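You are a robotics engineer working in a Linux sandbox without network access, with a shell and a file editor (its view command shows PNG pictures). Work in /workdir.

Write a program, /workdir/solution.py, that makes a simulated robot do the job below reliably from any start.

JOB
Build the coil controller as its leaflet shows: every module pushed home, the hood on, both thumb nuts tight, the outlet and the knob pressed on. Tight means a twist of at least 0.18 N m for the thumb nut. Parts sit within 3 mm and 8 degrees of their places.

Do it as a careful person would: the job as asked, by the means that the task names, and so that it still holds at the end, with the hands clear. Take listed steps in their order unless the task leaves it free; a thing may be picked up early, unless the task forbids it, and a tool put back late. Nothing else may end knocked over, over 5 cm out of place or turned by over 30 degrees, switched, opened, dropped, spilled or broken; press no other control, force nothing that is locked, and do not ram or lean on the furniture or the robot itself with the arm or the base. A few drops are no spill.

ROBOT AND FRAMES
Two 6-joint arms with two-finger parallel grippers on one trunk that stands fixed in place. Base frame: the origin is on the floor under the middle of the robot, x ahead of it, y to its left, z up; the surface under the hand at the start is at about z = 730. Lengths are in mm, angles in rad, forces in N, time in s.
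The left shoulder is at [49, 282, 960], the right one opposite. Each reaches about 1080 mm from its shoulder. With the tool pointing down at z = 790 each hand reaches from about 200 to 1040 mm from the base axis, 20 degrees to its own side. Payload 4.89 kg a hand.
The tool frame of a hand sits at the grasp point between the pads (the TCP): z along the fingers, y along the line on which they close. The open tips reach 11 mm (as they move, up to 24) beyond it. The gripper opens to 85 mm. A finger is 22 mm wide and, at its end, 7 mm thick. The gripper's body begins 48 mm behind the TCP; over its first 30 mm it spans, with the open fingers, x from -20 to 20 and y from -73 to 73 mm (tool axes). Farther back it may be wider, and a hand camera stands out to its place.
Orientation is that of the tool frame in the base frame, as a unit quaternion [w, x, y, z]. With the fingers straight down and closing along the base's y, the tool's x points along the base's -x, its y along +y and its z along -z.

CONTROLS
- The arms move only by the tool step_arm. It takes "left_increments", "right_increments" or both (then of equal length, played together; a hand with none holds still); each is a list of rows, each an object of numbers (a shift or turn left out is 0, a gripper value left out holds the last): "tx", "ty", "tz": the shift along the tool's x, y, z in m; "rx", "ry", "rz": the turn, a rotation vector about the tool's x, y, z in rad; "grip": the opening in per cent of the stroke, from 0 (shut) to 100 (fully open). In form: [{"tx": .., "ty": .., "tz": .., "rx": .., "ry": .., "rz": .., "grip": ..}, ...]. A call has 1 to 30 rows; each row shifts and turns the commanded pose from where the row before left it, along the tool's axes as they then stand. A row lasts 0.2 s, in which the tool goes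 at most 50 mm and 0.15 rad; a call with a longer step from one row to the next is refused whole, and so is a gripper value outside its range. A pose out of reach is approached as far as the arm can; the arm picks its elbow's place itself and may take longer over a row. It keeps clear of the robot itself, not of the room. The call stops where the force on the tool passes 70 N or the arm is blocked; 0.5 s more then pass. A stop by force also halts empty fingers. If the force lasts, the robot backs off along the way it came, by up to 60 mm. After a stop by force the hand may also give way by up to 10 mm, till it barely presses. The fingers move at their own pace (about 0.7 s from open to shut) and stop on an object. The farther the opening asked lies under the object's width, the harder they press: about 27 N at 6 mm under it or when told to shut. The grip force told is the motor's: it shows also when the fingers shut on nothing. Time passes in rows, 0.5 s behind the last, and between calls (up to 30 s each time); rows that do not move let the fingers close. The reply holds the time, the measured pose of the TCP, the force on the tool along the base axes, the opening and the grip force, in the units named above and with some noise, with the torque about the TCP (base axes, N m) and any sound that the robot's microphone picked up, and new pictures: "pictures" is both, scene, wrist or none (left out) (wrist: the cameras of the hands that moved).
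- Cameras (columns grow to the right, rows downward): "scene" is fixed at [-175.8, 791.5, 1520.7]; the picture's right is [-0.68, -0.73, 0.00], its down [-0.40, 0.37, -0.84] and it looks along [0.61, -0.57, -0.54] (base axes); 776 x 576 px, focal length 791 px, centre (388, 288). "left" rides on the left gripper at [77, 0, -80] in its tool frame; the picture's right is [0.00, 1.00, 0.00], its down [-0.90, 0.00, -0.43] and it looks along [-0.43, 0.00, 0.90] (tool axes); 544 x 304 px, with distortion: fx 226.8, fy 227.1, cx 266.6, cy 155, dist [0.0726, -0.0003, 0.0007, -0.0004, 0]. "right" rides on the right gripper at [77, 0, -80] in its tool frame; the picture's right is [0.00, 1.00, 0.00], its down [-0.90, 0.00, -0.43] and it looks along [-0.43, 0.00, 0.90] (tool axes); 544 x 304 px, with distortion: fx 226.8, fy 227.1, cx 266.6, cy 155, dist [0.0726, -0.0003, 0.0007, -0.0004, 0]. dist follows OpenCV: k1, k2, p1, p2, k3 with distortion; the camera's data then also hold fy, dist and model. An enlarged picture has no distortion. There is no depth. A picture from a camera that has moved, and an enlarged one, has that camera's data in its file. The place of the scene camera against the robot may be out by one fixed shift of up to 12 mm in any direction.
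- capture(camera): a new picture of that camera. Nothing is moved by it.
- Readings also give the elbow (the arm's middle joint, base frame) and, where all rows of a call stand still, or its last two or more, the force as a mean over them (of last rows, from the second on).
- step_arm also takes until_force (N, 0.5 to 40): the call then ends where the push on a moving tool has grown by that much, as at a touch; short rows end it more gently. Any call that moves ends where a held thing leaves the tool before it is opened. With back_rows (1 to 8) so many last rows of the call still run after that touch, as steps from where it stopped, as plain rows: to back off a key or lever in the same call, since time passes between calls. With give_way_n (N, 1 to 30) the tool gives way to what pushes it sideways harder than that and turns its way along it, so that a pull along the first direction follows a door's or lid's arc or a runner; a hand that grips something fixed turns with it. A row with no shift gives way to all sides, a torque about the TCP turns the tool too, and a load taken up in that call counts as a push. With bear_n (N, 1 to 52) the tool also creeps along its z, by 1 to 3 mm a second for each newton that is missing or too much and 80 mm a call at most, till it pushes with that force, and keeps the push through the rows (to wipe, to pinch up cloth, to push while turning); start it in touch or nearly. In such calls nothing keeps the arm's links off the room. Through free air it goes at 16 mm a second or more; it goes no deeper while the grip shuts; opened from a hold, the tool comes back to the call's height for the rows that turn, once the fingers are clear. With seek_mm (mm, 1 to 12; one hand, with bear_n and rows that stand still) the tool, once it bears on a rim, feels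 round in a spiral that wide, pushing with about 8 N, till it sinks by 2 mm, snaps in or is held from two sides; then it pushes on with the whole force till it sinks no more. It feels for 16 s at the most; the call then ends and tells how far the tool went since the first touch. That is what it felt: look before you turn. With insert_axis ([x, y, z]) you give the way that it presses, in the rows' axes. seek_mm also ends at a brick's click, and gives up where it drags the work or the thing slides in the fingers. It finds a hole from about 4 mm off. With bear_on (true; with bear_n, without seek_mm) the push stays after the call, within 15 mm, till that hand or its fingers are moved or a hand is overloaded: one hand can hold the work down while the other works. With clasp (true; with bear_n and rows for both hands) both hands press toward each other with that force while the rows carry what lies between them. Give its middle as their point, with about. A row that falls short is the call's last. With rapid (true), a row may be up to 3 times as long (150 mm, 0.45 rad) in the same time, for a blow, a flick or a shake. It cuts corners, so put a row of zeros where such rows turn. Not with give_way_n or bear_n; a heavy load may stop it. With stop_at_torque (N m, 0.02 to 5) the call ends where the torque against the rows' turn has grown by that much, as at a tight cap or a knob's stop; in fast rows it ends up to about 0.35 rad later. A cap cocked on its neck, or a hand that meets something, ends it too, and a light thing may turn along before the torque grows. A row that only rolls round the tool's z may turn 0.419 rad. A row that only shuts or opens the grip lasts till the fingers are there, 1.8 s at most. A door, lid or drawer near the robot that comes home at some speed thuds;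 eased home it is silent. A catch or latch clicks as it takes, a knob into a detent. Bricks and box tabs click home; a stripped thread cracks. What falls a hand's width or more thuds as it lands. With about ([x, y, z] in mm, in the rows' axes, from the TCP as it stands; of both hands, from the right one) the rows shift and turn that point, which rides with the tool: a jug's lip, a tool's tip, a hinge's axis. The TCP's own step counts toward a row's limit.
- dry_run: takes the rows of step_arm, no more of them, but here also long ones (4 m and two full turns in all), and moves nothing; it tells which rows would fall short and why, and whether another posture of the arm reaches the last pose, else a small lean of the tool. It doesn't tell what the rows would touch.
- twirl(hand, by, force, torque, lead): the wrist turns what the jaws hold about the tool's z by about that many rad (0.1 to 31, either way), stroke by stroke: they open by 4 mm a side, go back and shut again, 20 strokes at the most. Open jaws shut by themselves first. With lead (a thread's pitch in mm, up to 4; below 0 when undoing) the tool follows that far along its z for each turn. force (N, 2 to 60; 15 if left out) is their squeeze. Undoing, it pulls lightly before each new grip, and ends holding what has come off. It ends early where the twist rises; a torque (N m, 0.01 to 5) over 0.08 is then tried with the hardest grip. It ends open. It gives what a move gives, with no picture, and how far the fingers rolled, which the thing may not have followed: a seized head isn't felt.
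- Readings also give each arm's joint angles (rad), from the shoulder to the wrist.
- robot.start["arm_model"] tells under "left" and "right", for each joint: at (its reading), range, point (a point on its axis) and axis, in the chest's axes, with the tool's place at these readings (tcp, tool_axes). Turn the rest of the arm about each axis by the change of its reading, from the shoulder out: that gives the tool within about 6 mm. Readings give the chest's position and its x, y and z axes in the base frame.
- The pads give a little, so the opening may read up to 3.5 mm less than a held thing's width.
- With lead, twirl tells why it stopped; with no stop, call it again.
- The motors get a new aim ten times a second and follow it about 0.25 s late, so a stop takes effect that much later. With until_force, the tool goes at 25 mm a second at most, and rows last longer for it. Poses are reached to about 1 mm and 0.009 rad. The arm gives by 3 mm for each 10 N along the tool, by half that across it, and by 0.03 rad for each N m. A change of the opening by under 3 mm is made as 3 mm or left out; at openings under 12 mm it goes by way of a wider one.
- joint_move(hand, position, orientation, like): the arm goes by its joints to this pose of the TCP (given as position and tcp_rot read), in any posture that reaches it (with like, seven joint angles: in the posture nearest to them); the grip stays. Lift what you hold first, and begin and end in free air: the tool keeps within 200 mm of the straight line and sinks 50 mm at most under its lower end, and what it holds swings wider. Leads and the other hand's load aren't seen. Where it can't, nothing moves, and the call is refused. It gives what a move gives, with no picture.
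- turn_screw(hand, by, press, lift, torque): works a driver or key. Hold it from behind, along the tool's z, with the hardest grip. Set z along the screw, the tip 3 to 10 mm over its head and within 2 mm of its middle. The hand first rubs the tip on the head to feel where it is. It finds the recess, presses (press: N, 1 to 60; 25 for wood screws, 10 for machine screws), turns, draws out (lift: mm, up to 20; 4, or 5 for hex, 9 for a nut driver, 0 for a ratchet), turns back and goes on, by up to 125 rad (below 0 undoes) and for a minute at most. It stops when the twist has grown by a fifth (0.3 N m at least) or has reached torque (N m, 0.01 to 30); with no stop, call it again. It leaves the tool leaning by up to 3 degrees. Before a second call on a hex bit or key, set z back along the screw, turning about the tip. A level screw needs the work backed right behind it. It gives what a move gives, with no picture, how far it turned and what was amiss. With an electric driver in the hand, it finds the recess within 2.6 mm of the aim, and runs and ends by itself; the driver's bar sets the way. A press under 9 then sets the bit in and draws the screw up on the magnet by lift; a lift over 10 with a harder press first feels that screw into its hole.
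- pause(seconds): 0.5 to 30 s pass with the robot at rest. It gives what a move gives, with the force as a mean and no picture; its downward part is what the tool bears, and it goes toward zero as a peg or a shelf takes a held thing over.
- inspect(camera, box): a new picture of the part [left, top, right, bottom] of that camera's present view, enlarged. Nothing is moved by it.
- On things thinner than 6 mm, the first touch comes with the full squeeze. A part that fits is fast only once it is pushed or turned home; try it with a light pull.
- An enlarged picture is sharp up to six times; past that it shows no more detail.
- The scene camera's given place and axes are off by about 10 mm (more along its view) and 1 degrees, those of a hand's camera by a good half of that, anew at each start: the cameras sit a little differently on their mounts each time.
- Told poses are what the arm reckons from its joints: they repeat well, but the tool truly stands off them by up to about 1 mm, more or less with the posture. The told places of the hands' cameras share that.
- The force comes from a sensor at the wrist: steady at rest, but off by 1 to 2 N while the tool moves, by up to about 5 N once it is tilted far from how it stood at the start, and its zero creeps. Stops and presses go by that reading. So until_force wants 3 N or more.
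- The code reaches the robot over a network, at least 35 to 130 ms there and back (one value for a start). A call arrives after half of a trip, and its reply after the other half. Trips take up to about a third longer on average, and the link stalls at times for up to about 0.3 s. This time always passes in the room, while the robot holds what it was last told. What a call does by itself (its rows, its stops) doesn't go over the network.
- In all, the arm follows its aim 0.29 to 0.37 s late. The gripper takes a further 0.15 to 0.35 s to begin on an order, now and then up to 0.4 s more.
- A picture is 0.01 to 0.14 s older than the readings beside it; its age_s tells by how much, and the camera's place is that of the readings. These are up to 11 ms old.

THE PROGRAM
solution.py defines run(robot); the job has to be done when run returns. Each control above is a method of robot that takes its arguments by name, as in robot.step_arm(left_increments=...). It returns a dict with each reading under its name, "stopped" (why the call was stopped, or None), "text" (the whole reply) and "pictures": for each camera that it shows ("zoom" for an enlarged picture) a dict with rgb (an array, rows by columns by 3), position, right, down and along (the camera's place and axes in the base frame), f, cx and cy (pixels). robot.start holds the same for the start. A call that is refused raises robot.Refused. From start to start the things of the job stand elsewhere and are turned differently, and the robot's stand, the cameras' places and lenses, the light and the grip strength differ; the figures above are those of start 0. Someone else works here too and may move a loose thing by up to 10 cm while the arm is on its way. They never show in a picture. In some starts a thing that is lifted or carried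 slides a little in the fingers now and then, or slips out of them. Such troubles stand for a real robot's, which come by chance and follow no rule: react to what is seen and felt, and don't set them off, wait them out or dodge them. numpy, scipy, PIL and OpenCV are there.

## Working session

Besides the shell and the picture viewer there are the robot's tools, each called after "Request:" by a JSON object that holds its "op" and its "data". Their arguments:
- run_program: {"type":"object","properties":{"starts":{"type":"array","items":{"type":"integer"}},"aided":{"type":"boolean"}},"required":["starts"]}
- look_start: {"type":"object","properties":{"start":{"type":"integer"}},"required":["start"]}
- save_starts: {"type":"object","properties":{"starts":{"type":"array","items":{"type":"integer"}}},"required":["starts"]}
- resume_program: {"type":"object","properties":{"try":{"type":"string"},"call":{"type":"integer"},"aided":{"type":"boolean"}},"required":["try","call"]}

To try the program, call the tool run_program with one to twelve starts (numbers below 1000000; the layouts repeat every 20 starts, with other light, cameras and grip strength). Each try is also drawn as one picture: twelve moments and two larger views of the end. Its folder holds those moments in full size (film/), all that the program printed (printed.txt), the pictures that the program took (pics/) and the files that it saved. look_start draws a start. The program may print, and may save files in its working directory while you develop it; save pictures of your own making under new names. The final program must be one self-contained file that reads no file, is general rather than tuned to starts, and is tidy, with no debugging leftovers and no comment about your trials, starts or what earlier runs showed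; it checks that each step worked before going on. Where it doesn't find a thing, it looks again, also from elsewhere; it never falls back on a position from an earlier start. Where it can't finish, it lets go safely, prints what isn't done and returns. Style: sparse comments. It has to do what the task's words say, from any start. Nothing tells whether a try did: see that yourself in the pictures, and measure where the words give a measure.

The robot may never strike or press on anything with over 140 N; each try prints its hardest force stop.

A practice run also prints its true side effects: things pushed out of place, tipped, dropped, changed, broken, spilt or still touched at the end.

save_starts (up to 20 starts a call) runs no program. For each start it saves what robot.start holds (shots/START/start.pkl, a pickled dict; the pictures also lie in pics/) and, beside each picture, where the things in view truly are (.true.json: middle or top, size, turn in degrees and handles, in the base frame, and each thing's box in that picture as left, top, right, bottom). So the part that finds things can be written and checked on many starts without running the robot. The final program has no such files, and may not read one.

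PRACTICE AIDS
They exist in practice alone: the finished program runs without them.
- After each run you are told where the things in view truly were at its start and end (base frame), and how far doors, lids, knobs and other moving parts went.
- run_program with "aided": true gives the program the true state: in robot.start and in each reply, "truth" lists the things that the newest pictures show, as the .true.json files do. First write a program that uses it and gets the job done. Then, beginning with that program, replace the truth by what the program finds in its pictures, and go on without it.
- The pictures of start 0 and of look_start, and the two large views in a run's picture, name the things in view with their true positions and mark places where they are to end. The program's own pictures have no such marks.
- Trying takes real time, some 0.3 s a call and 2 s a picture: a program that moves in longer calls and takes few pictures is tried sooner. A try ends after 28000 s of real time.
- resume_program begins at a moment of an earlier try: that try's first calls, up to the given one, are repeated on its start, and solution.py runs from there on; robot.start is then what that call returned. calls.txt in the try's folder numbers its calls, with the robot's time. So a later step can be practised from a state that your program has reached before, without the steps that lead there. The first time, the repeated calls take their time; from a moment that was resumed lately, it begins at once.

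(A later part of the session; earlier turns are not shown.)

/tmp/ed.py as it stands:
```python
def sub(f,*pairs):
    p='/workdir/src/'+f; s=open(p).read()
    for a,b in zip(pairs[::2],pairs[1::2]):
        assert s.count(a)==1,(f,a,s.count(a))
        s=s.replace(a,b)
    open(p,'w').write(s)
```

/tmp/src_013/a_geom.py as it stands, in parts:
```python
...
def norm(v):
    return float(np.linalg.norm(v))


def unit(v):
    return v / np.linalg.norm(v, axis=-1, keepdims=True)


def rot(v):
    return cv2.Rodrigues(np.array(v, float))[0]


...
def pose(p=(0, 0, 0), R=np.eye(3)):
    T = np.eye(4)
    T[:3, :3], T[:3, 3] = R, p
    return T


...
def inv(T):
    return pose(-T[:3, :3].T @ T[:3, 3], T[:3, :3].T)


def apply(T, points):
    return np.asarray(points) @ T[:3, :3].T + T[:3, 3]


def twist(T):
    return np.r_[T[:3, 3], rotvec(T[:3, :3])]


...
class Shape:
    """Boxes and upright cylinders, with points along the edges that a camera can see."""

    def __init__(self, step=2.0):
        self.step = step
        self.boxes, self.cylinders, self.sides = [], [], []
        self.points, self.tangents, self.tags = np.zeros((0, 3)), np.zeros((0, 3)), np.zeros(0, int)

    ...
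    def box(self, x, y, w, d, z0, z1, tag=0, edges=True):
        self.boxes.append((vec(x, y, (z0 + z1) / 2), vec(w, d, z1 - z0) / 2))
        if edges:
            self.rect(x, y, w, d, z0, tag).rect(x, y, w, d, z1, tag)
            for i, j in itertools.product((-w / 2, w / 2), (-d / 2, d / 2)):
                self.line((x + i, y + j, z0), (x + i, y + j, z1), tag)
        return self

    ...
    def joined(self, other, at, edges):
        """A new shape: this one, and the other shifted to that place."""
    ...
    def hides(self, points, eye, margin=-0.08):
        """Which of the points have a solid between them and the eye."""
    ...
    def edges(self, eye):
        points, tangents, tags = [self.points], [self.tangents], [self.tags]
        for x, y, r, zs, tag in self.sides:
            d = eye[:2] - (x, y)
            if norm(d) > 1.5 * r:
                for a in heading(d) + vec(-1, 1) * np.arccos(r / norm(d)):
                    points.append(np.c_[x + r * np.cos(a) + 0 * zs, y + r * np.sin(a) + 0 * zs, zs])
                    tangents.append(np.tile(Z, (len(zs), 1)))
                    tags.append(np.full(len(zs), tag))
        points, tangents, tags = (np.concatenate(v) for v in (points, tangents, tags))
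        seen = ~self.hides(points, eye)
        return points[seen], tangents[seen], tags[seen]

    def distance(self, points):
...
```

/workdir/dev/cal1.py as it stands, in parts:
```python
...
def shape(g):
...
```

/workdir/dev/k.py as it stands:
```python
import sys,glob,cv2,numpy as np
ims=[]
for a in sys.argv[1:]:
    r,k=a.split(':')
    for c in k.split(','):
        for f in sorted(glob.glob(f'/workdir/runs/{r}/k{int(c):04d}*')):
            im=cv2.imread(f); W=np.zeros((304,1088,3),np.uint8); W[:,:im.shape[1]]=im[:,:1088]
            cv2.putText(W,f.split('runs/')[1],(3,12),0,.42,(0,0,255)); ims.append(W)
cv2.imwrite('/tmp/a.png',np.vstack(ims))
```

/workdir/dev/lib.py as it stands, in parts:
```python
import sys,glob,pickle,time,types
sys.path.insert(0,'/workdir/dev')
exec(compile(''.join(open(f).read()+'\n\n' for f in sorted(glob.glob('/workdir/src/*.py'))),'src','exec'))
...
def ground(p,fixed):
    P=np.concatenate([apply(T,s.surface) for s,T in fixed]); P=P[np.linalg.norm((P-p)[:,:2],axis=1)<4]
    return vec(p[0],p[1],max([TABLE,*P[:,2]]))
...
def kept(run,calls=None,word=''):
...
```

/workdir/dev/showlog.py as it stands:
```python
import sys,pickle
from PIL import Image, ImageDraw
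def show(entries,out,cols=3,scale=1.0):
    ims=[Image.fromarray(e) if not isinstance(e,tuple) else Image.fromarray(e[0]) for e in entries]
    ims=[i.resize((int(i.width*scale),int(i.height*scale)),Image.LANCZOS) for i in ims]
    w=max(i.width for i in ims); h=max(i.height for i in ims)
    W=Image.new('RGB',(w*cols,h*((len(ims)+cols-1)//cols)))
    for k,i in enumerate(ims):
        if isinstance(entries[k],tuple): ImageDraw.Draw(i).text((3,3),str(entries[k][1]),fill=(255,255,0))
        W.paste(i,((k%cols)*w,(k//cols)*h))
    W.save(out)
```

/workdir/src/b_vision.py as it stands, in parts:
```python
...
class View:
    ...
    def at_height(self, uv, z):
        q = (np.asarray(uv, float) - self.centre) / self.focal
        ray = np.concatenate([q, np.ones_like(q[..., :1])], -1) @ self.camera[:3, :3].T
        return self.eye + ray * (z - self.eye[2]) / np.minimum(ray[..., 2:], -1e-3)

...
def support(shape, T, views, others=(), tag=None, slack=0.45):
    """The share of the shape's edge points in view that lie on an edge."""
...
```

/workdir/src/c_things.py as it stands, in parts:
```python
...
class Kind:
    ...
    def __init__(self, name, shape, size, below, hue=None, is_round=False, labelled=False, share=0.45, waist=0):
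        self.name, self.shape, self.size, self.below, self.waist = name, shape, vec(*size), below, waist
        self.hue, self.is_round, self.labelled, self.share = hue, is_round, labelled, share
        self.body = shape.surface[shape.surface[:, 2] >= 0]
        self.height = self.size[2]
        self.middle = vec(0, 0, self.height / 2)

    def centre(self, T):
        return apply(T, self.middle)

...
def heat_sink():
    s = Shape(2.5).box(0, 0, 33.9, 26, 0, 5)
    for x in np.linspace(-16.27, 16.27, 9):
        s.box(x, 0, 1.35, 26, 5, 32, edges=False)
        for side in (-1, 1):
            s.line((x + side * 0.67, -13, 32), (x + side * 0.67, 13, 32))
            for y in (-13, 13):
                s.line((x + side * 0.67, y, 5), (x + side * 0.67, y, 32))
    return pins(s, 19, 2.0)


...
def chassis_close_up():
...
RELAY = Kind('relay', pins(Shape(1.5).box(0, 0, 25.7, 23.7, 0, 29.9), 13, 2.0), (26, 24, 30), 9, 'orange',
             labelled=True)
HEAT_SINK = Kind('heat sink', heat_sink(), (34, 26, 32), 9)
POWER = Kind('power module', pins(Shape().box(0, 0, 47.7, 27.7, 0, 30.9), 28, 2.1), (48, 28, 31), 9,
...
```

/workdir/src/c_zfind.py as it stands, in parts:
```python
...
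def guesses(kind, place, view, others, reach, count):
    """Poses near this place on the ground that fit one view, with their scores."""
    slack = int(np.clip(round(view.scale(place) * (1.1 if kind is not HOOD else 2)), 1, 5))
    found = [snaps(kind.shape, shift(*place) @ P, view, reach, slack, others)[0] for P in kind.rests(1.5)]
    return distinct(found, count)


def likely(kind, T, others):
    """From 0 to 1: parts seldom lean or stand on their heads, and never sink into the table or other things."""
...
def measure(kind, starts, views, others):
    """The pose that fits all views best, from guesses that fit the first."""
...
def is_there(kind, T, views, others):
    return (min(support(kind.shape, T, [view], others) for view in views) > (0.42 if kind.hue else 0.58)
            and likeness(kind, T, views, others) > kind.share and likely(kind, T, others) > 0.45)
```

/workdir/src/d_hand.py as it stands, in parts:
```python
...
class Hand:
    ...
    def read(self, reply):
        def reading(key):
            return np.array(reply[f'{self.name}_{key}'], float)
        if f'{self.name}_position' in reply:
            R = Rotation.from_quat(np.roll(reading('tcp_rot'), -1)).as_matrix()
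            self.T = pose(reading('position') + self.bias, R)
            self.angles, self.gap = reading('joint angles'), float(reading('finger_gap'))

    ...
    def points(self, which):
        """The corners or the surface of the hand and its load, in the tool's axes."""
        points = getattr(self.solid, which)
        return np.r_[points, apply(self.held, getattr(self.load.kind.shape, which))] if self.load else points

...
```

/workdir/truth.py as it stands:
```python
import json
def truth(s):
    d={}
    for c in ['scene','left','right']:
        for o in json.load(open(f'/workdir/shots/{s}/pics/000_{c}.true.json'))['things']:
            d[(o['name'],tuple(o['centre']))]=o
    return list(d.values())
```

```bash
cd /workdir && cat /tmp/ed.py; cp -r src /tmp/src_016 && python3 - <<'E'
exec(open('/tmp/ed.py').read())
sub('src/a_geom.py','''    def __init__(self, step=2.0):
        self.step = step
''','''    def __init__(self, step=2.0, merge=None):
        self.step, self.merge = step, merge
''','''        seen = ~self.hides(points, eye)
        return points[seen]''','''        seen = np.flatnonzero(~self.hides(points, eye))
        if self.merge:
            # Edges that lie behind each other count once.
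            cells = np.floor(unit(points[seen] - eye) * norm(eye) / self.merge) @ (1, 1e3, 1e6)
            seen = seen[np.sort(np.unique(cells, return_index=True)[1])]
        return points[seen]''')
sub('src/c_things.py','s = Shape(2.5).box(0, 0, 33.9, 26, 0, 5)','s = Shape(2.5, merge=1.8).box(0, 0, 33.9, 26, 0, 5)')
E
cat > /tmp/hs.py <<'E'
import sys; sys.path.insert(0,'/workdir/dev')
from lib import *
import os
from multiprocessing import Pool
def one(run):
    out=[]
    for n,tag,T,V in kept(run,None,'heat sink'):
        r=[]
        for m in (None,1.8,2.5):
            HEAT_SINK.shape.merge=m
            r.append([round(support(HEAT_SINK.shape,T,[v]),2) for v in V])
        out.append(f'{run} {n} {tag} {twist(T)[:3].round()} up {T[2,:3].round(1)} {r}')
    return out
runs=sorted(os.path.basename(p) for p in glob.glob('/workdir/runs/016*'))
for o in Pool(4).map(one,runs):
    for l in o:
        if 'start43' in l or 'examine' in l or 'pick' in l: print(l.replace('np.float64','').replace('heat sink',''))
E
timeout 500 python3 /tmp/hs.py | cut -c1-170 | tr -d '()' | awk '!/start43/ || NR%2==0'
```

```text
def sub(f,*pairs):
    p='/workdir/src/'+f; s=open(p).read()
    for a,b in zip(pairs[::2],pairs[1::2]):
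        assert s.count(a)==1,(f,a,s.count(a))
        s=s.replace(a,b)
    open(p,'w').write(s)
016_start40 104 examine  [618. 267. 746.] up [-0. -0.  1.] [[0.78, 0.76], [0.78, 0.76], [0.78, 0.76]]
016_start40 147 pick  [619. 267. 746.] up [-0. -0.  1.] [[0.76], [0.76], [0.76]]
016_start42 100 examine  [668. 317. 746.] up [ 0. -0.  1.] [[0.81, 0.77], [0.81, 0.77], [0.81, 0.77]]
016_start42 143 pick  [668. 317. 746.] up [ 0. -0.  1.] [[0.78], [0.78], [0.78]]
016_start43 143 pick  [668. 317. 746.] up [-0. -0.  1.] [[0.79], [0.79], [0.79]]
016_start43 160 pick  [639. 367. 759.] up [-0.  1. -0.] [[0.76], [0.76], [0.76]]
016_start43 180 pick  [634. 510. 742.] up [-0.  1. -0.] [[0.84], [0.84], [0.84]]
016_start43 205 examine  [675.  73. 779.] up [-1.   0.1  0.1] [[0.72, 0.27], [0.72, 0.27], [0.72, 0.27]]
016_start43 216 examine  [639.  11. 785.] up [ 0.1 -0.1 -1. ] [[0.19, 0.46], [0.19, 0.46], [0.19, 0.46]]
016_start43 226 examine  [643.  25. 768.] up [-1.  -0.1  0. ] [[0.77, 0.69], [0.77, 0.69], [0.77, 0.69]]
016_start43 235 examine  [640.  26. 786.] up [ 0.4  0.1 -0.9] [[0.74, 0.3], [0.74, 0.3], [0.74, 0.3]]
016_start43 246 examine  [693. 117. 753.] up [-1.   0.   0.1] [[0.54, 0.4], [0.54, 0.4], [0.54, 0.4]]
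016_start43 257 examine  [670.   6. 784.] up [-1.   0.  -0.2] [[0.19, 0.61], [0.19, 0.61], [0.19, 0.61]]
016_start43 265 examine  [621.  44. 771.] up [-1.  -0.   0.1] [[0.88, 0.45], [0.88, 0.45], [0.88, 0.45]]
016_start43 277 examine  [630.  26. 768.] up [-1.  -0.1  0. ] [[0.8, 0.23], [0.8, 0.23], [0.8, 0.23]]
016_start43 285 pick  [667. 144. 766.] up [-1.  -0.1 -0.3] [[0.2], [0.2], [0.2]]
016_start43 298 examine  [675.  71. 772.] up [-1.  -0.1 -0. ] [[0.6, 0.37], [0.6, 0.37], [0.6, 0.37]]
016_start43 308 examine  [677.  74. 764.] up [-1.   0.1  0.1] [[0.68, 0.23], [0.68, 0.23], [0.68, 0.23]]
016_start43 317 examine  [639.  24. 752.] up [-1.   0.1  0. ] [[0.89, 0.32], [0.89, 0.32], [0.89, 0.32]]
016_start43 328 examine  [622. 116. 769.] up [-1.   0.1  0.1] [[0.55, 0.45], [0.55, 0.45], [0.55, 0.45]]
016_start43 338 examine  [210.  91. 793.] up [-0.9  0.  -0.4] [[0.58, 0.09], [0.58, 0.09], [0.58, 0.09]]
016_start43 353 examine  [602. 215. 774.] up [-0.2 -0.1 -1. ] [[0.5, 0.7], [0.5, 0.7], [0.5, 0.7]]
016_start43 366 examine  [618.  24. 766.] up [-1.  -0.  -0.2] [[0.77, 0.15], [0.77, 0.15], [0.77, 0.15]]
016_start43 378 examine  [581. -75. 744.] up [-1. -0.  0.] [[0.87, 0.22], [0.87, 0.22], [0.87, 0.22]]
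016_start43 386 examine  [211. -42. 717.] up [0.2 0.2 0.9] [[0.14, 0.02], [0.14, 0.02], [0.14, 0.02]]
016_start43 396 examine  [674.   2. 766.] up [-1.  -0.1 -0.1] [[0.75, 0.69], [0.75, 0.69], [0.75, 0.69]]
016_start43 409 examine  [667.  -3. 752.] up [-1.   0.   0.1] [[0.63, 0.35], [0.63, 0.35], [0.63, 0.35]]
016_start43 421 examine  [645.  24. 754.] up [-1.  -0.1  0. ] [[0.81, 0.22], [0.81, 0.22], [0.81, 0.22]]
016_start43 431 examine  [646.  26. 756.] up [-1.   0.1  0.1] [[0.56, 0.55], [0.56, 0.55], [0.56, 0.55]]
016_start43 439 examine  [678.   3. 755.] up [-1.  -0.1  0. ] [[0.62, 0.19], [0.62, 0.19], [0.62, 0.19]]
016_start43 451 examine  [640.  27. 766.] up [-1.  -0.1  0.1] [[0.5, 0.32], [0.5, 0.32], [0.5, 0.32]]
016_start43 461 examine  [563. -95. 745.] up [-1.  0.  0.] [[0.87, 0.2], [0.87, 0.2], [0.87, 0.2]]
016_start43 472 examine  [760. -58. 746.] up [-1.  -0.1 -0. ] [[0.68, 0.06], [0.68, 0.06], [0.68, 0.06]]
016_start43 490 examine  [796. 192. 745.] up [-1.  -0.   0.1] [[0.92, 0.8], [0.92, 0.8], [0.92, 0.8]]
016_start43 502 sight  [449.  13. 845.] up [-0.8 -0.   0.7] [[0.63, 0.84], [0.63, 0.84], [0.63, 0.84]]
016_start43 519 sight  [692.  73. 772.] up [0. 0. 1.] [[0.9, 0.78], [0.9, 0.78], [0.9, 0.78]]
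016_start44 100 examine  [555. 231. 743.] up [ 0.  1. -0.] [[0.82, 0.92], [0.82, 0.92], [0.82, 0.92]]
016_start44 144 pick  [559. 241. 743.] up [ 0.  1. -0.] [[0.05], [0.05], [0.05]]
016_start44 158 examine  [518. 319. 743.] up [0. 1. 0.] [[0.82, 0.91], [0.82, 0.91], [0.82, 0.91]]
016_start44 161 pick  [518. 319. 743.] up [0. 1. 0.] [[0.92], [0.92], [0.92]]
016_start45 110 examine  [718. 267. 746.] up [-0. -0.  1.] [[0.84, 0.77], [0.84, 0.77], [0.84, 0.77]]
016_start45 170 pick  [719. 267. 746.] up [-0. -0.  1.] [[0.76], [0.76], [0.76]]
016_start45 181 examine  [756. 136. 769.] up [-1.  -0.   0.1] [[0.65, 0.38], [0.65, 0.38], [0.65, 0.38]]
016_start45 188 examine  [730. 113. 757.] up [-0.   1.  -0.3] [[0.62, 0.36], [0.62, 0.36], [0.62, 0.36]]
016_start45 192 examine  [714. 113. 746.] up [-1.  -0.1  0. ] [[0.67, 0.14], [0.67, 0.14], [0.67, 0.14]]
016_start45 196 examine  [714.  65. 785.] up [-1.  -0.1  0.1] [[0.8, 0.2], [0.8, 0.2], [0.8, 0.2]]
016_start45 200 examine  [671.  65. 769.] up [-1.   0.1  0.1] [[0.51, 0.4], [0.51, 0.4], [0.51, 0.4]]
016_start45 207 examine  [736. 149. 755.] up [ 0.   1.  -0.3] [[0.67, 0.36], [0.67, 0.36], [0.67, 0.36]]
016_start45 213 examine  [670.  -7. 748.] up [-1.  -0.1  0.1] [[0.89, 0.19], [0.89, 0.19], [0.89, 0.19]]
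016_start45 222 examine  [735. 144. 738.] up [-0.  -0.6  0.8] [[0.72, 0.63], [0.72, 0.63], [0.72, 0.63]]
016_start45 226 pick  [735. 144. 737.] up [-0.  -0.6  0.8] [[0.78], [0.78], [0.78]]
016_start46 101 examine  [668. 267. 745.] up [-0. -0.  1.] [[0.85, 0.77], [0.85, 0.77], [0.85, 0.77]]
016_start46 181 pick  [668. 267. 746.] up [-0. -0.  1.] [[0.77], [0.77], [0.77]]
016_start47 103 examine  [617. 267. 746.] up [0. 0. 1.] [[0.89, 0.81], [0.89, 0.81], [0.89, 0.81]]
016_start47 193 pick  [617. 267. 746.] up [-0.  0.  1.] [[0.77], [0.77], [0.77]]
016_start48 102 examine  [753. 261. 743.] up [-0.  1.  0.] [[0.83, 0.8], [0.83, 0.8], [0.83, 0.8]]
016_start48 148 pick  [752. 261. 743.] up [-0.  1.  0.] [[0.82], [0.82], [0.82]]
016_start48 163 examine  [470. 211. 743.] up [-0.  1.  0.] [[0.86, 0.82], [0.86, 0.82], [0.86, 0.82]]
016_start48 166 pick  [470. 212. 743.] up [-0.  1.  0.] [[0.82], [0.82], [0.82]]
016_start49 102 examine  [668. 317. 746.] up [-0. -0.  1.] [[0.86, 0.81], [0.86, 0.81], [0.86, 0.81]]
016_start49 160 pick  [668. 316. 746.] up [-0. -0.  1.] [[0.79], [0.79], [0.79]]
016_start50 100 examine  [585. 257. 743.] up [-0.  1. -0.] [[0.74, 0.86], [0.74, 0.86], [0.74, 0.86]]
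016_start50 146 pick  [586. 257. 743.] up [0. 1. 0.] [[0.84], [0.84], [0.84]]
016_start51 101 examine  [618. 267. 746.] up [-0. -0.  1.] [[0.93, 0.84], [0.93, 0.84], [0.93, 0.84]]
016_start51 160 pick  [618. 267. 746.] up [-0. -0.  1.] [[0.79], [0.79], [0.79]]
016_start59 101 examine  [601. 388. 743.] up [-0.  1.  0.] [[0.84, 0.84], [0.84, 0.84], [0.84, 0.84]]
016_start59 179 pick  [601. 388. 742.] up [-0.  1.  0.] [[0.89], [0.89], [0.89]]
016_start59 194 examine  [609. 467. 743.] up [-0.  1.  0.] [[0.84, 0.86], [0.84, 0.86], [0.84, 0.86]]
016_start59 197 pick  [597. 475. 743.] up [-0.  1.  0.] [[0.04], [0.04], [0.04]]
016_start59 207 examine  [613. 549. 744.] up [-0.  1.  0.] [[0.79, 0.83], [0.79, 0.83], [0.79, 0.83]]
016_start59 210 pick  [613. 549. 743.] up [-0.  1.  0.] [[0.88], [0.88], [0.88]]Traceback (most recent call last):
  File "<stdin>", line 2, in <module>
  File "<string>", line 2, in sub
FileNotFoundError: [Errno 2] No such file or directory: '/workdir/src/src/a_geom.py'
```

```bash
cd /workdir && python3 - <<'E'
exec(open('/tmp/ed.py').read())
sub('a_geom.py','''    def __init__(self, step=2.0):
        self.step = step
''','''    def __init__(self, step=2.0, merge=None):
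        self.step, self.merge = step, merge
''','''        seen = ~self.hides(points, eye)
        return points[seen]''','''        seen = np.flatnonzero(~self.hides(points, eye))
        if self.merge:
            # Edges that lie behind each other count once.
            cells = np.floor(unit(points[seen] - eye) * norm(eye) / self.merge) @ (1, 1e3, 1e6)
            seen = seen[np.sort(np.unique(cells, return_index=True)[1])]
        return points[seen]''')
sub('c_things.py','s = Shape(2.5).box(0, 0, 33.9, 26, 0, 5)','s = Shape(2.5, merge=1.8).box(0, 0, 33.9, 26, 0, 5)')
E
timeout 500 python3 /tmp/hs.py | cut -c1-170 | tr -d '()' | grep -E "start(43|45|44|48)" | awk '!/start43/ || NR%3==0'
```

```text
016_start43 157 examine  [639. 367. 759.] up [-0.  1. -0.] [[0.82, 0.74], [0.79, 0.77], [0.78, 0.77]]
016_start43 180 pick  [634. 510. 742.] up [-0.  1. -0.] [[0.84], [0.83], [0.83]]
016_start43 211 examine  [676.  71. 776.] up [-1.  -0.1  0.1] [[0.79, 0.27], [0.45, 0.28], [0.4, 0.27]]
016_start43 226 examine  [643.  25. 768.] up [-1.  -0.1  0. ] [[0.77, 0.69], [0.46, 0.31], [0.47, 0.27]]
016_start43 242 examine  [676.  73. 777.] up [-1.   0.1  0.1] [[0.7, 0.33], [0.47, 0.29], [0.41, 0.28]]
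016_start43 257 examine  [670.   6. 784.] up [-1.   0.  -0.2] [[0.19, 0.61], [0.21, 0.29], [0.23, 0.25]]
016_start43 272 examine  [677.  74. 765.] up [-1.   0.   0.1] [[0.69, 0.17], [0.4, 0.15], [0.36, 0.15]]
016_start43 285 pick  [667. 144. 766.] up [-1.  -0.1 -0.3] [[0.2], [0.21], [0.21]]
016_start43 302 examine  [629. 134. 774.] up [-1.   0.1 -0. ] [[0.43, 0.71], [0.18, 0.32], [0.18, 0.28]]
016_start43 317 examine  [639.  24. 752.] up [-1.   0.1  0. ] [[0.89, 0.32], [0.5, 0.22], [0.45, 0.2]]
016_start43 332 examine  [678. 157. 765.] up [ 0.  -0.1 -1. ] [[0.25, 0.5], [0.24, 0.28], [0.23, 0.22]]
016_start43 353 examine  [602. 215. 774.] up [-0.2 -0.1 -1. ] [[0.5, 0.7], [0.38, 0.34], [0.33, 0.31]]
016_start43 370 examine  [647.  25. 769.] up [-1.  -0.1 -0.1] [[0.81, 0.46], [0.46, 0.21], [0.42, 0.19]]
016_start43 386 examine  [211. -42. 717.] up [0.2 0.2 0.9] [[0.14, 0.02], [0.11, 0.02], [0.09, 0.02]]
016_start43 399 pick  [674.   2. 766.] up [-1.  -0.1 -0.1] [[0.25], [0.15], [0.19]]
016_start43 421 examine  [645.  24. 754.] up [-1.  -0.1  0. ] [[0.81, 0.22], [0.45, 0.19], [0.42, 0.23]]
016_start43 435 examine  [675.   2. 766.] up [-1.  -0.1 -0.2] [[0.74, 0.35], [0.34, 0.31], [0.33, 0.27]]
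016_start43 451 examine  [640.  27. 766.] up [-1.  -0.1  0.1] [[0.5, 0.32], [0.26, 0.14], [0.18, 0.16]]
016_start43 465 examine  [638.  22. 793.] up [-1. -0. -0.] [[0.88, 0.16], [0.41, 0.18], [0.35, 0.17]]
016_start43 490 examine  [796. 192. 745.] up [-1.  -0.   0.1] [[0.92, 0.8], [0.79, 0.58], [0.84, 0.53]]
016_start43 515 sight  [691.  72. 785.] up [-0. -0.  1.] [[0.9, 0.77], [0.89, 0.76], [0.87, 0.78]]
016_start44 100 examine  [555. 231. 743.] up [ 0.  1. -0.] [[0.82, 0.92], [0.79, 0.92], [0.79, 0.91]]
016_start44 144 pick  [559. 241. 743.] up [ 0.  1. -0.] [[0.05], [0.06], [0.06]]
016_start44 158 examine  [518. 319. 743.] up [0. 1. 0.] [[0.82, 0.91], [0.81, 0.9], [0.79, 0.9]]
016_start44 161 pick  [518. 319. 743.] up [0. 1. 0.] [[0.92], [0.91], [0.91]]
016_start45 110 examine  [718. 267. 746.] up [-0. -0.  1.] [[0.84, 0.77], [0.84, 0.79], [0.83, 0.82]]
016_start45 170 pick  [719. 267. 746.] up [-0. -0.  1.] [[0.76], [0.76], [0.8]]
016_start45 181 examine  [756. 136. 769.] up [-1.  -0.   0.1] [[0.65, 0.38], [0.37, 0.38], [0.38, 0.38]]
016_start45 188 examine  [730. 113. 757.] up [-0.   1.  -0.3] [[0.62, 0.36], [0.6, 0.35], [0.56, 0.32]]
016_start45 192 examine  [714. 113. 746.] up [-1.  -0.1  0. ] [[0.67, 0.14], [0.31, 0.12], [0.3, 0.14]]
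016_start45 196 examine  [714.  65. 785.] up [-1.  -0.1  0.1] [[0.8, 0.2], [0.39, 0.16], [0.33, 0.19]]
016_start45 200 examine  [671.  65. 769.] up [-1.   0.1  0.1] [[0.51, 0.4], [0.33, 0.19], [0.34, 0.2]]
016_start45 207 examine  [736. 149. 755.] up [ 0.   1.  -0.3] [[0.67, 0.36], [0.63, 0.4], [0.61, 0.38]]
016_start45 213 examine  [670.  -7. 748.] up [-1.  -0.1  0.1] [[0.89, 0.19], [0.53, 0.21], [0.47, 0.18]]
016_start45 222 examine  [735. 144. 738.] up [-0.  -0.6  0.8] [[0.72, 0.63], [0.72, 0.62], [0.72, 0.62]]
016_start45 226 pick  [735. 144. 737.] up [-0.  -0.6  0.8] [[0.78], [0.77], [0.74]]
016_start48 102 examine  [753. 261. 743.] up [-0.  1.  0.] [[0.83, 0.8], [0.79, 0.82], [0.77, 0.8]]
016_start48 148 pick  [752. 261. 743.] up [-0.  1.  0.] [[0.82], [0.84], [0.84]]
016_start48 163 examine  [470. 211. 743.] up [-0.  1.  0.] [[0.86, 0.82], [0.86, 0.81], [0.84, 0.8]]
016_start48 166 pick  [470. 212. 743.] up [-0.  1.  0.] [[0.82], [0.84], [0.83]]
```

```bash
cd /workdir && cat > /tmp/hs2.py <<'E'
import sys; sys.path.insert(0,'/workdir/dev')
from lib import *
import os,re
from multiprocessing import Pool
def chassis_of(run):
    t=open(f'/workdir/runs/{run}/log.txt').read()
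    m=re.findall(r'calibrated \w+ \[\s*([-\d.]+)\s+([-\d.]+)\s+([-\d.]+)',t)[-1]
    return pose((float(m[0]),float(m[1]),730),rot(-np.pi/2*Z))
def one(a):
    run,n=a
    (n,tag,T,V),=kept(run,[n],'heat sink')
    C=chassis_of(run); asm=chassis_close_up().joined(RELAY.shape,(47,33,22),False)
    fixed=[(asm,C)]
    p=V[0].at_height(V[0].size/2,746); p=ground(p,fixed)
    if T[2,3]>752 and abs(p[1]-C[1,3])>150 and abs(p[1]-C[1,3]-245)<95 and abs(p[0]-C[0,3]-10)<90: p[2]=746
    others=[(asm,C)] if asm.distance(apply(inv(C),p[None]))[0]<70 else []
    st=guesses(HEAT_SINK,p,V[0],others,24,8)
    P=measure(HEAT_SINK,st,V,others)
    return f'{run} {n} old {HEAT_SINK.centre(T).round()} {T[2,:3].round(1)} new {HEAT_SINK.centre(P).round()} {P[2,:3].round(2)} g {st[0][0]:.2f} {np.array([support(HEAT_SINK.shape,P,[v],others) for v in V]).round(2)} lk {likely(HEAT_SINK,P,others):.2f} {is_there(HEAT_SINK,P,V,others)}'
jobs=[]
for d in sorted(glob.glob('/workdir/runs/01[3-6]*')):
    run=os.path.basename(d)
    ks=sorted(int(os.path.basename(f)[1:5]) for f in glob.glob(d+'/k*_examine_heat_sink.jpg'))
    jobs+=[(run,k) for k in ks[1:]]
print(len(jobs))
with Pool(os.cpu_count()) as pool:
    for l in pool.imap(one,jobs): print(l,flush=True)
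E
nproc; OMP_NUM_THREADS=1 timeout 570 python3 /tmp/hs2.py > /tmp/hs2.out 2>&1; cut -c1-170 /tmp/hs2.out
```

```text
2
87
013_start10 104 old [584. 242. 743.] [-0.  1.  0.] new [584. 242. 743.] [-0.01  1.    0.01] g 0.56 [0.72 0.84] lk 1.00 True
013_start16 106 old [586. 216. 741.] [-1.   0.   0.1] new [593. 247. 732.] [ 0.03  0.17 -0.98] g 0.31 [0.3  0.37] lk 0.01 False
013_start16 110 old [745. 408. 761.] [-1.  0. -0.] new [742. 408. 737.] [ 0.04 -0.1  -0.99] g 0.37 [0.32 0.28] lk 0.07 False
013_start16 114 old [590. 246. 734.] [-1. -0. -0.] new [588. 243. 728.] [-1.   -0.   -0.03] g 0.32 [0.27 0.38] lk 0.00 False
013_start16 171 old [690. 159. 750.] [-1.   0.  -0.1] new [707. 159. 748.] [ 0.18 -0.05 -0.98] g 0.42 [0.57 0.28] lk 0.42 False
013_start16 179 old [623. 137. 764.] [-0.  0. -1.] new [608. 159. 753.] [-0.04 -0.04 -1.  ] g 0.37 [0.48 0.24] lk 0.58 False
013_start16 186 old [787.  95. 743.] [-0.  1.  0.] new [787.  95. 743.] [-0.  1.  0.] g 0.57 [0.84 0.83] lk 1.00 True
013_start16 201 old [786. 100. 743.] [0. 1. 0.] new [786. 100. 743.] [0.   1.   0.01] g 0.56 [0.86 0.85] lk 1.00 True
013_start16 230 old [655.  83. 794.] [-1.  -0.2 -0.1] new [685.  69. 740.] [-1.   -0.06  0.01] g 0.43 [0.36 0.45] lk 0.01 False
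013_start16 236 old [648. 107. 759.] [-0.   0.9 -0.3] new [647. 107. 760.] [-0.    0.88 -0.47] g 0.56 [0.84 0.85] lk 0.82 True
013_start16 245 old [647. 107. 760.] [-0.   0.9 -0.5] new [647. 107. 760.] [-0.    0.88 -0.47] g 0.55 [0.79 0.85] lk 0.82 True
013_start19 196 old [624. 453. 743.] [0. 1. 0.] new [624. 453. 743.] [0. 1. 0.] g 0.57 [0.84 0.84] lk 1.00 True
013_start8 158 old [486. 219. 743.] [-0.  1.  0.] new [486. 219. 743.] [-0.  1.  0.] g 0.61 [0.81 0.83] lk 1.00 True
015_start28 163 old [486. 212. 743.] [ 0.  1. -0.] new [486. 212. 743.] [ 0.  1. -0.] g 0.58 [0.81 0.83] lk 1.00 True
015_start36 103 old [595. 235. 743.] [-1.  -0.1  0. ] new [598. 243. 735.] [ 0.23  0.03 -0.97] g 0.36 [0.3  0.35] lk 0.01 False
015_start36 107 old [742. 401. 770.] [-1.  -0.1  0.1] new [741. 409. 730.] [-0.03 -0.08 -1.  ] g 0.37 [0.27 0.38] lk 0.01 False
015_start36 113 old [787.  96. 743.] [ 0.  1. -0.] new [787.  96. 743.] [ 0.  1. -0.] g 0.55 [0.84 0.84] lk 1.00 True
015_start36 171 old [787.  97. 743.] [ 0.  1. -0.] new [787.  97. 743.] [0. 1. 0.] g 0.55 [0.84 0.84] lk 1.00 True
015_start39 197 old [625. 471. 742.] [-0.  1.  0.] new [625. 470. 743.] [-0.1   0.99  0.  ] g 0.60 [0.85 0.69] lk 0.96 True
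015_start58 101 old [695. 353. 744.] [-1.  -0.1 -0. ] new [694. 335. 756.] [-0.99 -0.01  0.14] g 0.36 [0.33 0.3 ] lk 0.95 False
015_start58 105 old [541. 196. 747.] [-1. -0.  0.] new [548. 193. 735.] [ 0.24  0.02 -0.97] g 0.34 [0.34 0.33] lk 0.02 False
015_start58 109 old [693. 193. 747.] [-1. -0.  0.] new [691. 191. 730.] [-0.07  0.1  -0.99] g 0.33 [0.37 0.33] lk 0.00 False
015_start58 160 old [618. 267. 762.] [ 0. -0.  1.] new [618. 267. 762.] [0. 0. 1.] g 0.61 [0.93 0.82] lk 1.00 True
016_start43 157 old [643. 383. 759.] [-0.  1. -0.] new [643. 383. 759.] [-0.  1. -0.] g 0.58 [0.81 0.75] lk 1.00 True
016_start43 176 old [638. 525. 743.] [-0.  1.  0.] new [638. 525. 743.] [-0.  1. -0.] g 0.56 [0.85 0.88] lk 1.00 True
016_start43 205 old [691.  73. 780.] [-1.   0.1  0.1] new [691.  73. 780.] [-0.99  0.07  0.08] g 0.49 [0.45 0.3 ] lk 0.96 False
016_start43 211 old [692.  71. 776.] [-1.  -0.1  0.1] new [692.  70. 771.] [-1.   -0.06 -0.02] g 0.48 [0.42 0.25] lk 0.97 False
016_start43 216 old [642.  12. 770.] [ 0.1 -0.1 -1. ] new [621.  23. 735.] [-0.98 -0.04  0.18] g 0.45 [0.3  0.49] lk 0.00 False
016_start43 220 old [622.  37. 792.] [-1.  -0.  -0.2] new [658.  31. 720.] [-0.98  0.2  -0.08] g 0.44 [0.28 0.35] lk 0.00 False
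016_start43 226 old [659.  25. 768.] [-1.  -0.1  0. ] new [663.  24. 758.] [-0.99 -0.07  0.15] g 0.45 [0.5  0.38] lk 0.94 False
016_start43 235 old [647.  25. 771.] [ 0.4  0.1 -0.9] new [662.  25. 768.] [-0.99 -0.03 -0.1 ] g 0.46 [0.39 0.26] lk 0.96 False
016_start43 242 old [692.  73. 778.] [-1.   0.1  0.1] new [694.  73. 774.] [-1.    0.08  0.05] g 0.47 [0.42 0.29] lk 0.96 False
016_start43 246 old [693. 132. 754.] [-1.   0.   0.1] new [698. 134. 747.] [-0.95  0.01 -0.3 ] g 0.44 [0.29 0.35] lk 0.07 False
016_start43 251 old [622.  29. 776.] [-1.  -0.1  0.1] new [634.  25. 764.] [-0.22  0.08 -0.97] g 0.45 [0.37 0.39] lk 0.65 False
016_start43 257 old [686.   7. 781.] [-1.   0.  -0.2] new [692.  23. 726.] [-0.12  0.03 -0.99] g 0.46 [0.67 0.42] lk 0.00 False
016_start43 261 old [666.  24. 756.] [ 0.1  0.1 -1. ] new [661.  23. 750.] [-1.   -0.08 -0.01] g 0.45 [0.31 0.42] lk 0.61 False
016_start43 265 old [621.  28. 772.] [-1.  -0.   0.1] new [649.  23. 746.] [-0.99 -0.07  0.14] g 0.46 [0.29 0.46] lk 0.59 False
016_start43 272 old [693.  74. 766.] [-1.   0.   0.1] new [693.  74. 776.] [-1.    0.08  0.01] g 0.48 [0.39 0.3 ] lk 0.97 False
016_start43 277 old [646.  26. 769.] [-1.  -0.1  0. ] new [615.  28. 770.] [-0.99  0.    0.1 ] g 0.46 [0.31 0.3 ] lk 0.96 False
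016_start43 282 old [650. 135. 762.] [-1.  -0.1 -0.3] new [640. 133. 783.] [-0.95  0.08 -0.31] g 0.43 [0.44 0.34] lk 0.88 False
016_start43 292 old [663. 136. 757.] [-1.   0.   0.1] new [658. 136. 756.] [-0.95  0.08 -0.31] g 0.42 [0.41 0.33] lk 0.57 False
016_start43 298 old [691.  71. 772.] [-1.  -0.1 -0. ] new [692.  71. 777.] [-1.   -0.08  0.05] g 0.48 [0.43 0.29] lk 0.96 False
016_start43 302 old [645. 135. 774.] [-1.   0.1 -0. ] new [645. 135. 768.] [-1.    0.08 -0.05] g 0.48 [0.33 0.43] lk 0.96 False
016_start43 308 old [693.  74. 765.] [-1.   0.1  0.1] new [692.  74. 772.] [-0.99  0.08 -0.09] g 0.46 [0.34 0.3 ] lk 0.95 False
016_start43 312 old [694. 130. 776.] [-1.   0.   0.1] new [692. 136. 752.] [ 0.07 -0.12 -0.99] g 0.44 [0.43 0.27] lk 0.13 False
016_start43 317 old [623.  24. 752.] [-1.   0.1  0. ] new [620.  24. 762.] [-1.   -0.05  0.05] g 0.44 [0.22 0.44] lk 0.34 False
016_start43 324 old [711. 156. 752.] [-1.  -0.2  0. ] new [703. 159. 752.] [-0.99  0.06 -0.15] g 0.48 [0.46 0.38] lk 0.53 False
016_start43 328 old [622. 132. 771.] [-1.   0.1  0.1] new [624. 135. 781.] [-1.   -0.    0.05] g 0.43 [0.42 0.31] lk 0.98 False
016_start43 332 old [678. 159. 750.] [ 0.  -0.1 -1. ] new [635. 137. 735.] [-1.    0.03 -0.  ] g 0.43 [0.4 0.5] lk 0.01 False
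016_start43 338 old [210.  76. 787.] [-0.9  0.  -0.4] new [214.  80. 735.] [-0.02 -0.3   0.95] g 0.34 [0.03 0.01] lk 0.00 False
016_start43 345 old [774. -61. 772.] [-1.  -0.1  0. ] new [769. -58. 725.] [-0.25 -0.04 -0.97] g 0.33 [0.3  0.39] lk 0.00 False
016_start43 353 old [599. 216. 758.] [-0.2 -0.1 -1. ] new [597. 217. 742.] [-1.    0.04  0.  ] g 0.38 [0.34 0.26] lk 0.47 False
016_start43 359 old [815. 188. 746.] [-1.  -0.1  0.1] new [811. 191. 747.] [-1.  0.  0.] g 0.68 [0.71 0.8 ] lk 1.00 True
016_start43 366 old [633.  24. 763.] [-1.  -0.  -0.2] new [638.  27. 761.] [ 0.02 -0.11 -0.99] g 0.43 [0.29 0.4 ] lk 0.29 False
016_start43 370 old [663.  25. 767.] [-1.  -0.1 -0.1] new [661.  24. 754.] [-1.   -0.09  0.02] g 0.48 [0.39 0.41] lk 0.96 False
016_start43 378 old [565. -76. 744.] [-1. -0.  0.] new [566. -76. 746.] [ 0.   -0.06 -1.  ] g 0.37 [0.29 0.34] lk 0.83 False
016_start43 382 old [222. -76. 750.] [-1.  0.  0.] new [221. -60. 716.] [ 0.06 -0.03  1.  ] g 0.36 [0.21 0.12] lk 0.00 False
016_start43 386 old [212. -47. 732.] [0.2 0.2 0.9] new [230. -49. 738.] [ 0.05  0.4  -0.91] g 0.32 [0.2  0.22] lk 0.03 False
016_start43 392 old [772. -59. 746.] [-1.   0.   0.1] new [772. -58. 742.] [-0.99  0.05  0.12] g 0.33 [0.4  0.22] lk 0.24 False
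016_start43 396 old [690.   2. 764.] [-1.  -0.1 -0.1] new [689.   2. 765.] [-0.95 -0.06 -0.31] g 0.49 [0.36 0.42] lk 0.88 False
016_start43 409 old [683.  -3. 753.] [-1.   0.   0.1] new [697.  25. 781.] [-0.06  0.26 -0.96] g 0.45 [0.48 0.24] lk 0.03 False
016_start43 416 old [688.  71. 764.] [-1.  -0.   0.1] new [700.  44. 745.] [-0.92 -0.03 -0.39] g 0.51 [0.35 0.32] lk 0.08 False
016_start43 421 old [661.  24. 755.] [-1.  -0.1  0. ] new [659.  24. 757.] [-1.   -0.08 -0.03] g 0.47 [0.42 0.37] lk 0.97 False
016_start43 427 old [625.  25. 779.] [-1.   0.   0.1] new [647.  24. 759.] [-1.   -0.05  0.05] g 0.42 [0.44 0.39] lk 0.64 False
016_start43 431 old [662.  26. 758.] [-1.   0.1  0.1] new [661.  24. 752.] [-1.   -0.07  0.02] g 0.46 [0.43 0.41] lk 0.61 False
016_start43 435 old [690.   2. 763.] [-1.  -0.1 -0.2] new [688.   2. 766.] [-0.92 -0.06 -0.38] g 0.46 [0.34 0.43] lk 0.85 False
016_start43 439 old [694.   3. 756.] [-1.  -0.1  0. ] new [693.  33. 765.] [-1.   -0.01 -0.04] g 0.58 [0.44 0.48] lk 0.00 False
016_start43 446 old [693.  74. 765.] [-1.   0.1  0.1] new [690.  73. 779.] [-0.98  0.08 -0.19] g 0.47 [0.41 0.3 ] lk 0.92 False
016_start43 451 old [624.  27. 767.] [-1.  -0.1  0.1] new [638.  22. 728.] [-0.07  0.1  -0.99] g 0.43 [0.24 0.34] lk 0.00 False
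016_start43 455 old [677.   2. 747.] [ 0.1 -0.1 -1. ] new [636.  23. 738.] [-0.19  0.04 -0.98] g 0.43 [0.33 0.38] lk 0.01 False
016_start43 461 old [562. -79. 746.] [-1.  0.  0.] new [566. -76. 743.] [ 0.03 -0.06 -1.  ] g 0.35 [0.27 0.32] lk 0.49 False
016_start43 465 old [622.  22. 793.] [-1. -0. -0.] new [638.  22. 772.] [ 0.16  0.01 -0.99] g 0.41 [0.45 0.3 ] lk 0.80 False
016_start43 472 old [776. -57. 746.] [-1.  -0.1 -0. ] new [772. -58. 720.] [ 0.01 -0.02 -1.  ] g 0.31 [0.41 0.37] lk 0.00 False
016_start43 477 old [773. -58. 747.] [-1.   0.   0.1] new [771. -59. 769.] [-1.    0.04  0.05] g 0.33 [0.4  0.24] lk 0.97 False
016_start43 490 old [812. 190. 746.] [-1.  -0.   0.1] new [811. 190. 747.] [-1. -0.  0.] g 0.69 [0.78 0.86] lk 1.00 True
016_start44 158 old [502. 319. 743.] [0. 1. 0.] new [502. 319. 743.] [-0.    1.   -0.01] g 0.57 [0.81 0.91] lk 1.00 True
016_start45 181 old [741. 135. 771.] [-1.  -0.   0.1] new [732. 127. 750.] [-0.01  1.    0.  ] g 0.51 [0.59 0.38] lk 1.00 False
016_start45 188 old [732. 128. 753.] [-0.   1.  -0.3] new [732. 125. 752.] [-0.01  1.   -0.06] g 0.50 [0.59 0.38] lk 0.98 False
016_start45 192 old [717. 128. 746.] [-1.  -0.1  0. ] new [682.  87. 726.] [-0.04 -0.03 -1.  ] g 0.43 [0.34 0.32] lk 0.00 False
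016_start45 196 old [714.  81. 786.] [-1.  -0.1  0.1] new [708.  84. 772.] [-0.98 -0.02 -0.22] g 0.39 [0.34 0.3 ] lk 0.92 False
016_start45 200 old [672.  81. 771.] [-1.   0.1  0.1] new [671.  86. 757.] [-0.99  0.11  0.06] g 0.48 [0.33 0.42] lk 0.28 False
016_start45 207 old [733. 134. 750.] [ 0.   1.  -0.3] new [732. 125. 752.] [-0.01  1.   -0.04] g 0.51 [0.59 0.39] lk 0.98 False
016_start45 213 old [670. -23. 749.] [-1.  -0.1  0.1] new [687. -22. 759.] [-0.06 -0.06 -1.  ] g 0.46 [0.31 0.46] lk 0.34 False
016_start45 222 old [733. 135. 751.] [-0.  -0.6  0.8] new [733. 134. 750.] [-0.   -0.49  0.87] g 0.49 [0.69 0.51] lk 0.79 False
016_start48 163 old [486. 211. 743.] [-0.  1.  0.] new [486. 211. 743.] [-0.  1.  0.] g 0.56 [0.81 0.83] lk 1.00 True
016_start59 194 old [625. 470. 743.] [-0.  1.  0.] new [625. 470. 743.] [-0.    1.    0.01] g 0.59 [0.84 0.87] lk 1.00 True
016_start59 207 old [628. 552. 744.] [-0.  1.  0.] new [628. 552. 744.] [-0.    1.    0.01] g 0.56 [0.79 0.85] lk 1.00 True
```

```bash
cd /workdir && python3 dev/k.py 016_start45:181,188,222,226 013_start16:236
```

```text
(no output)
```

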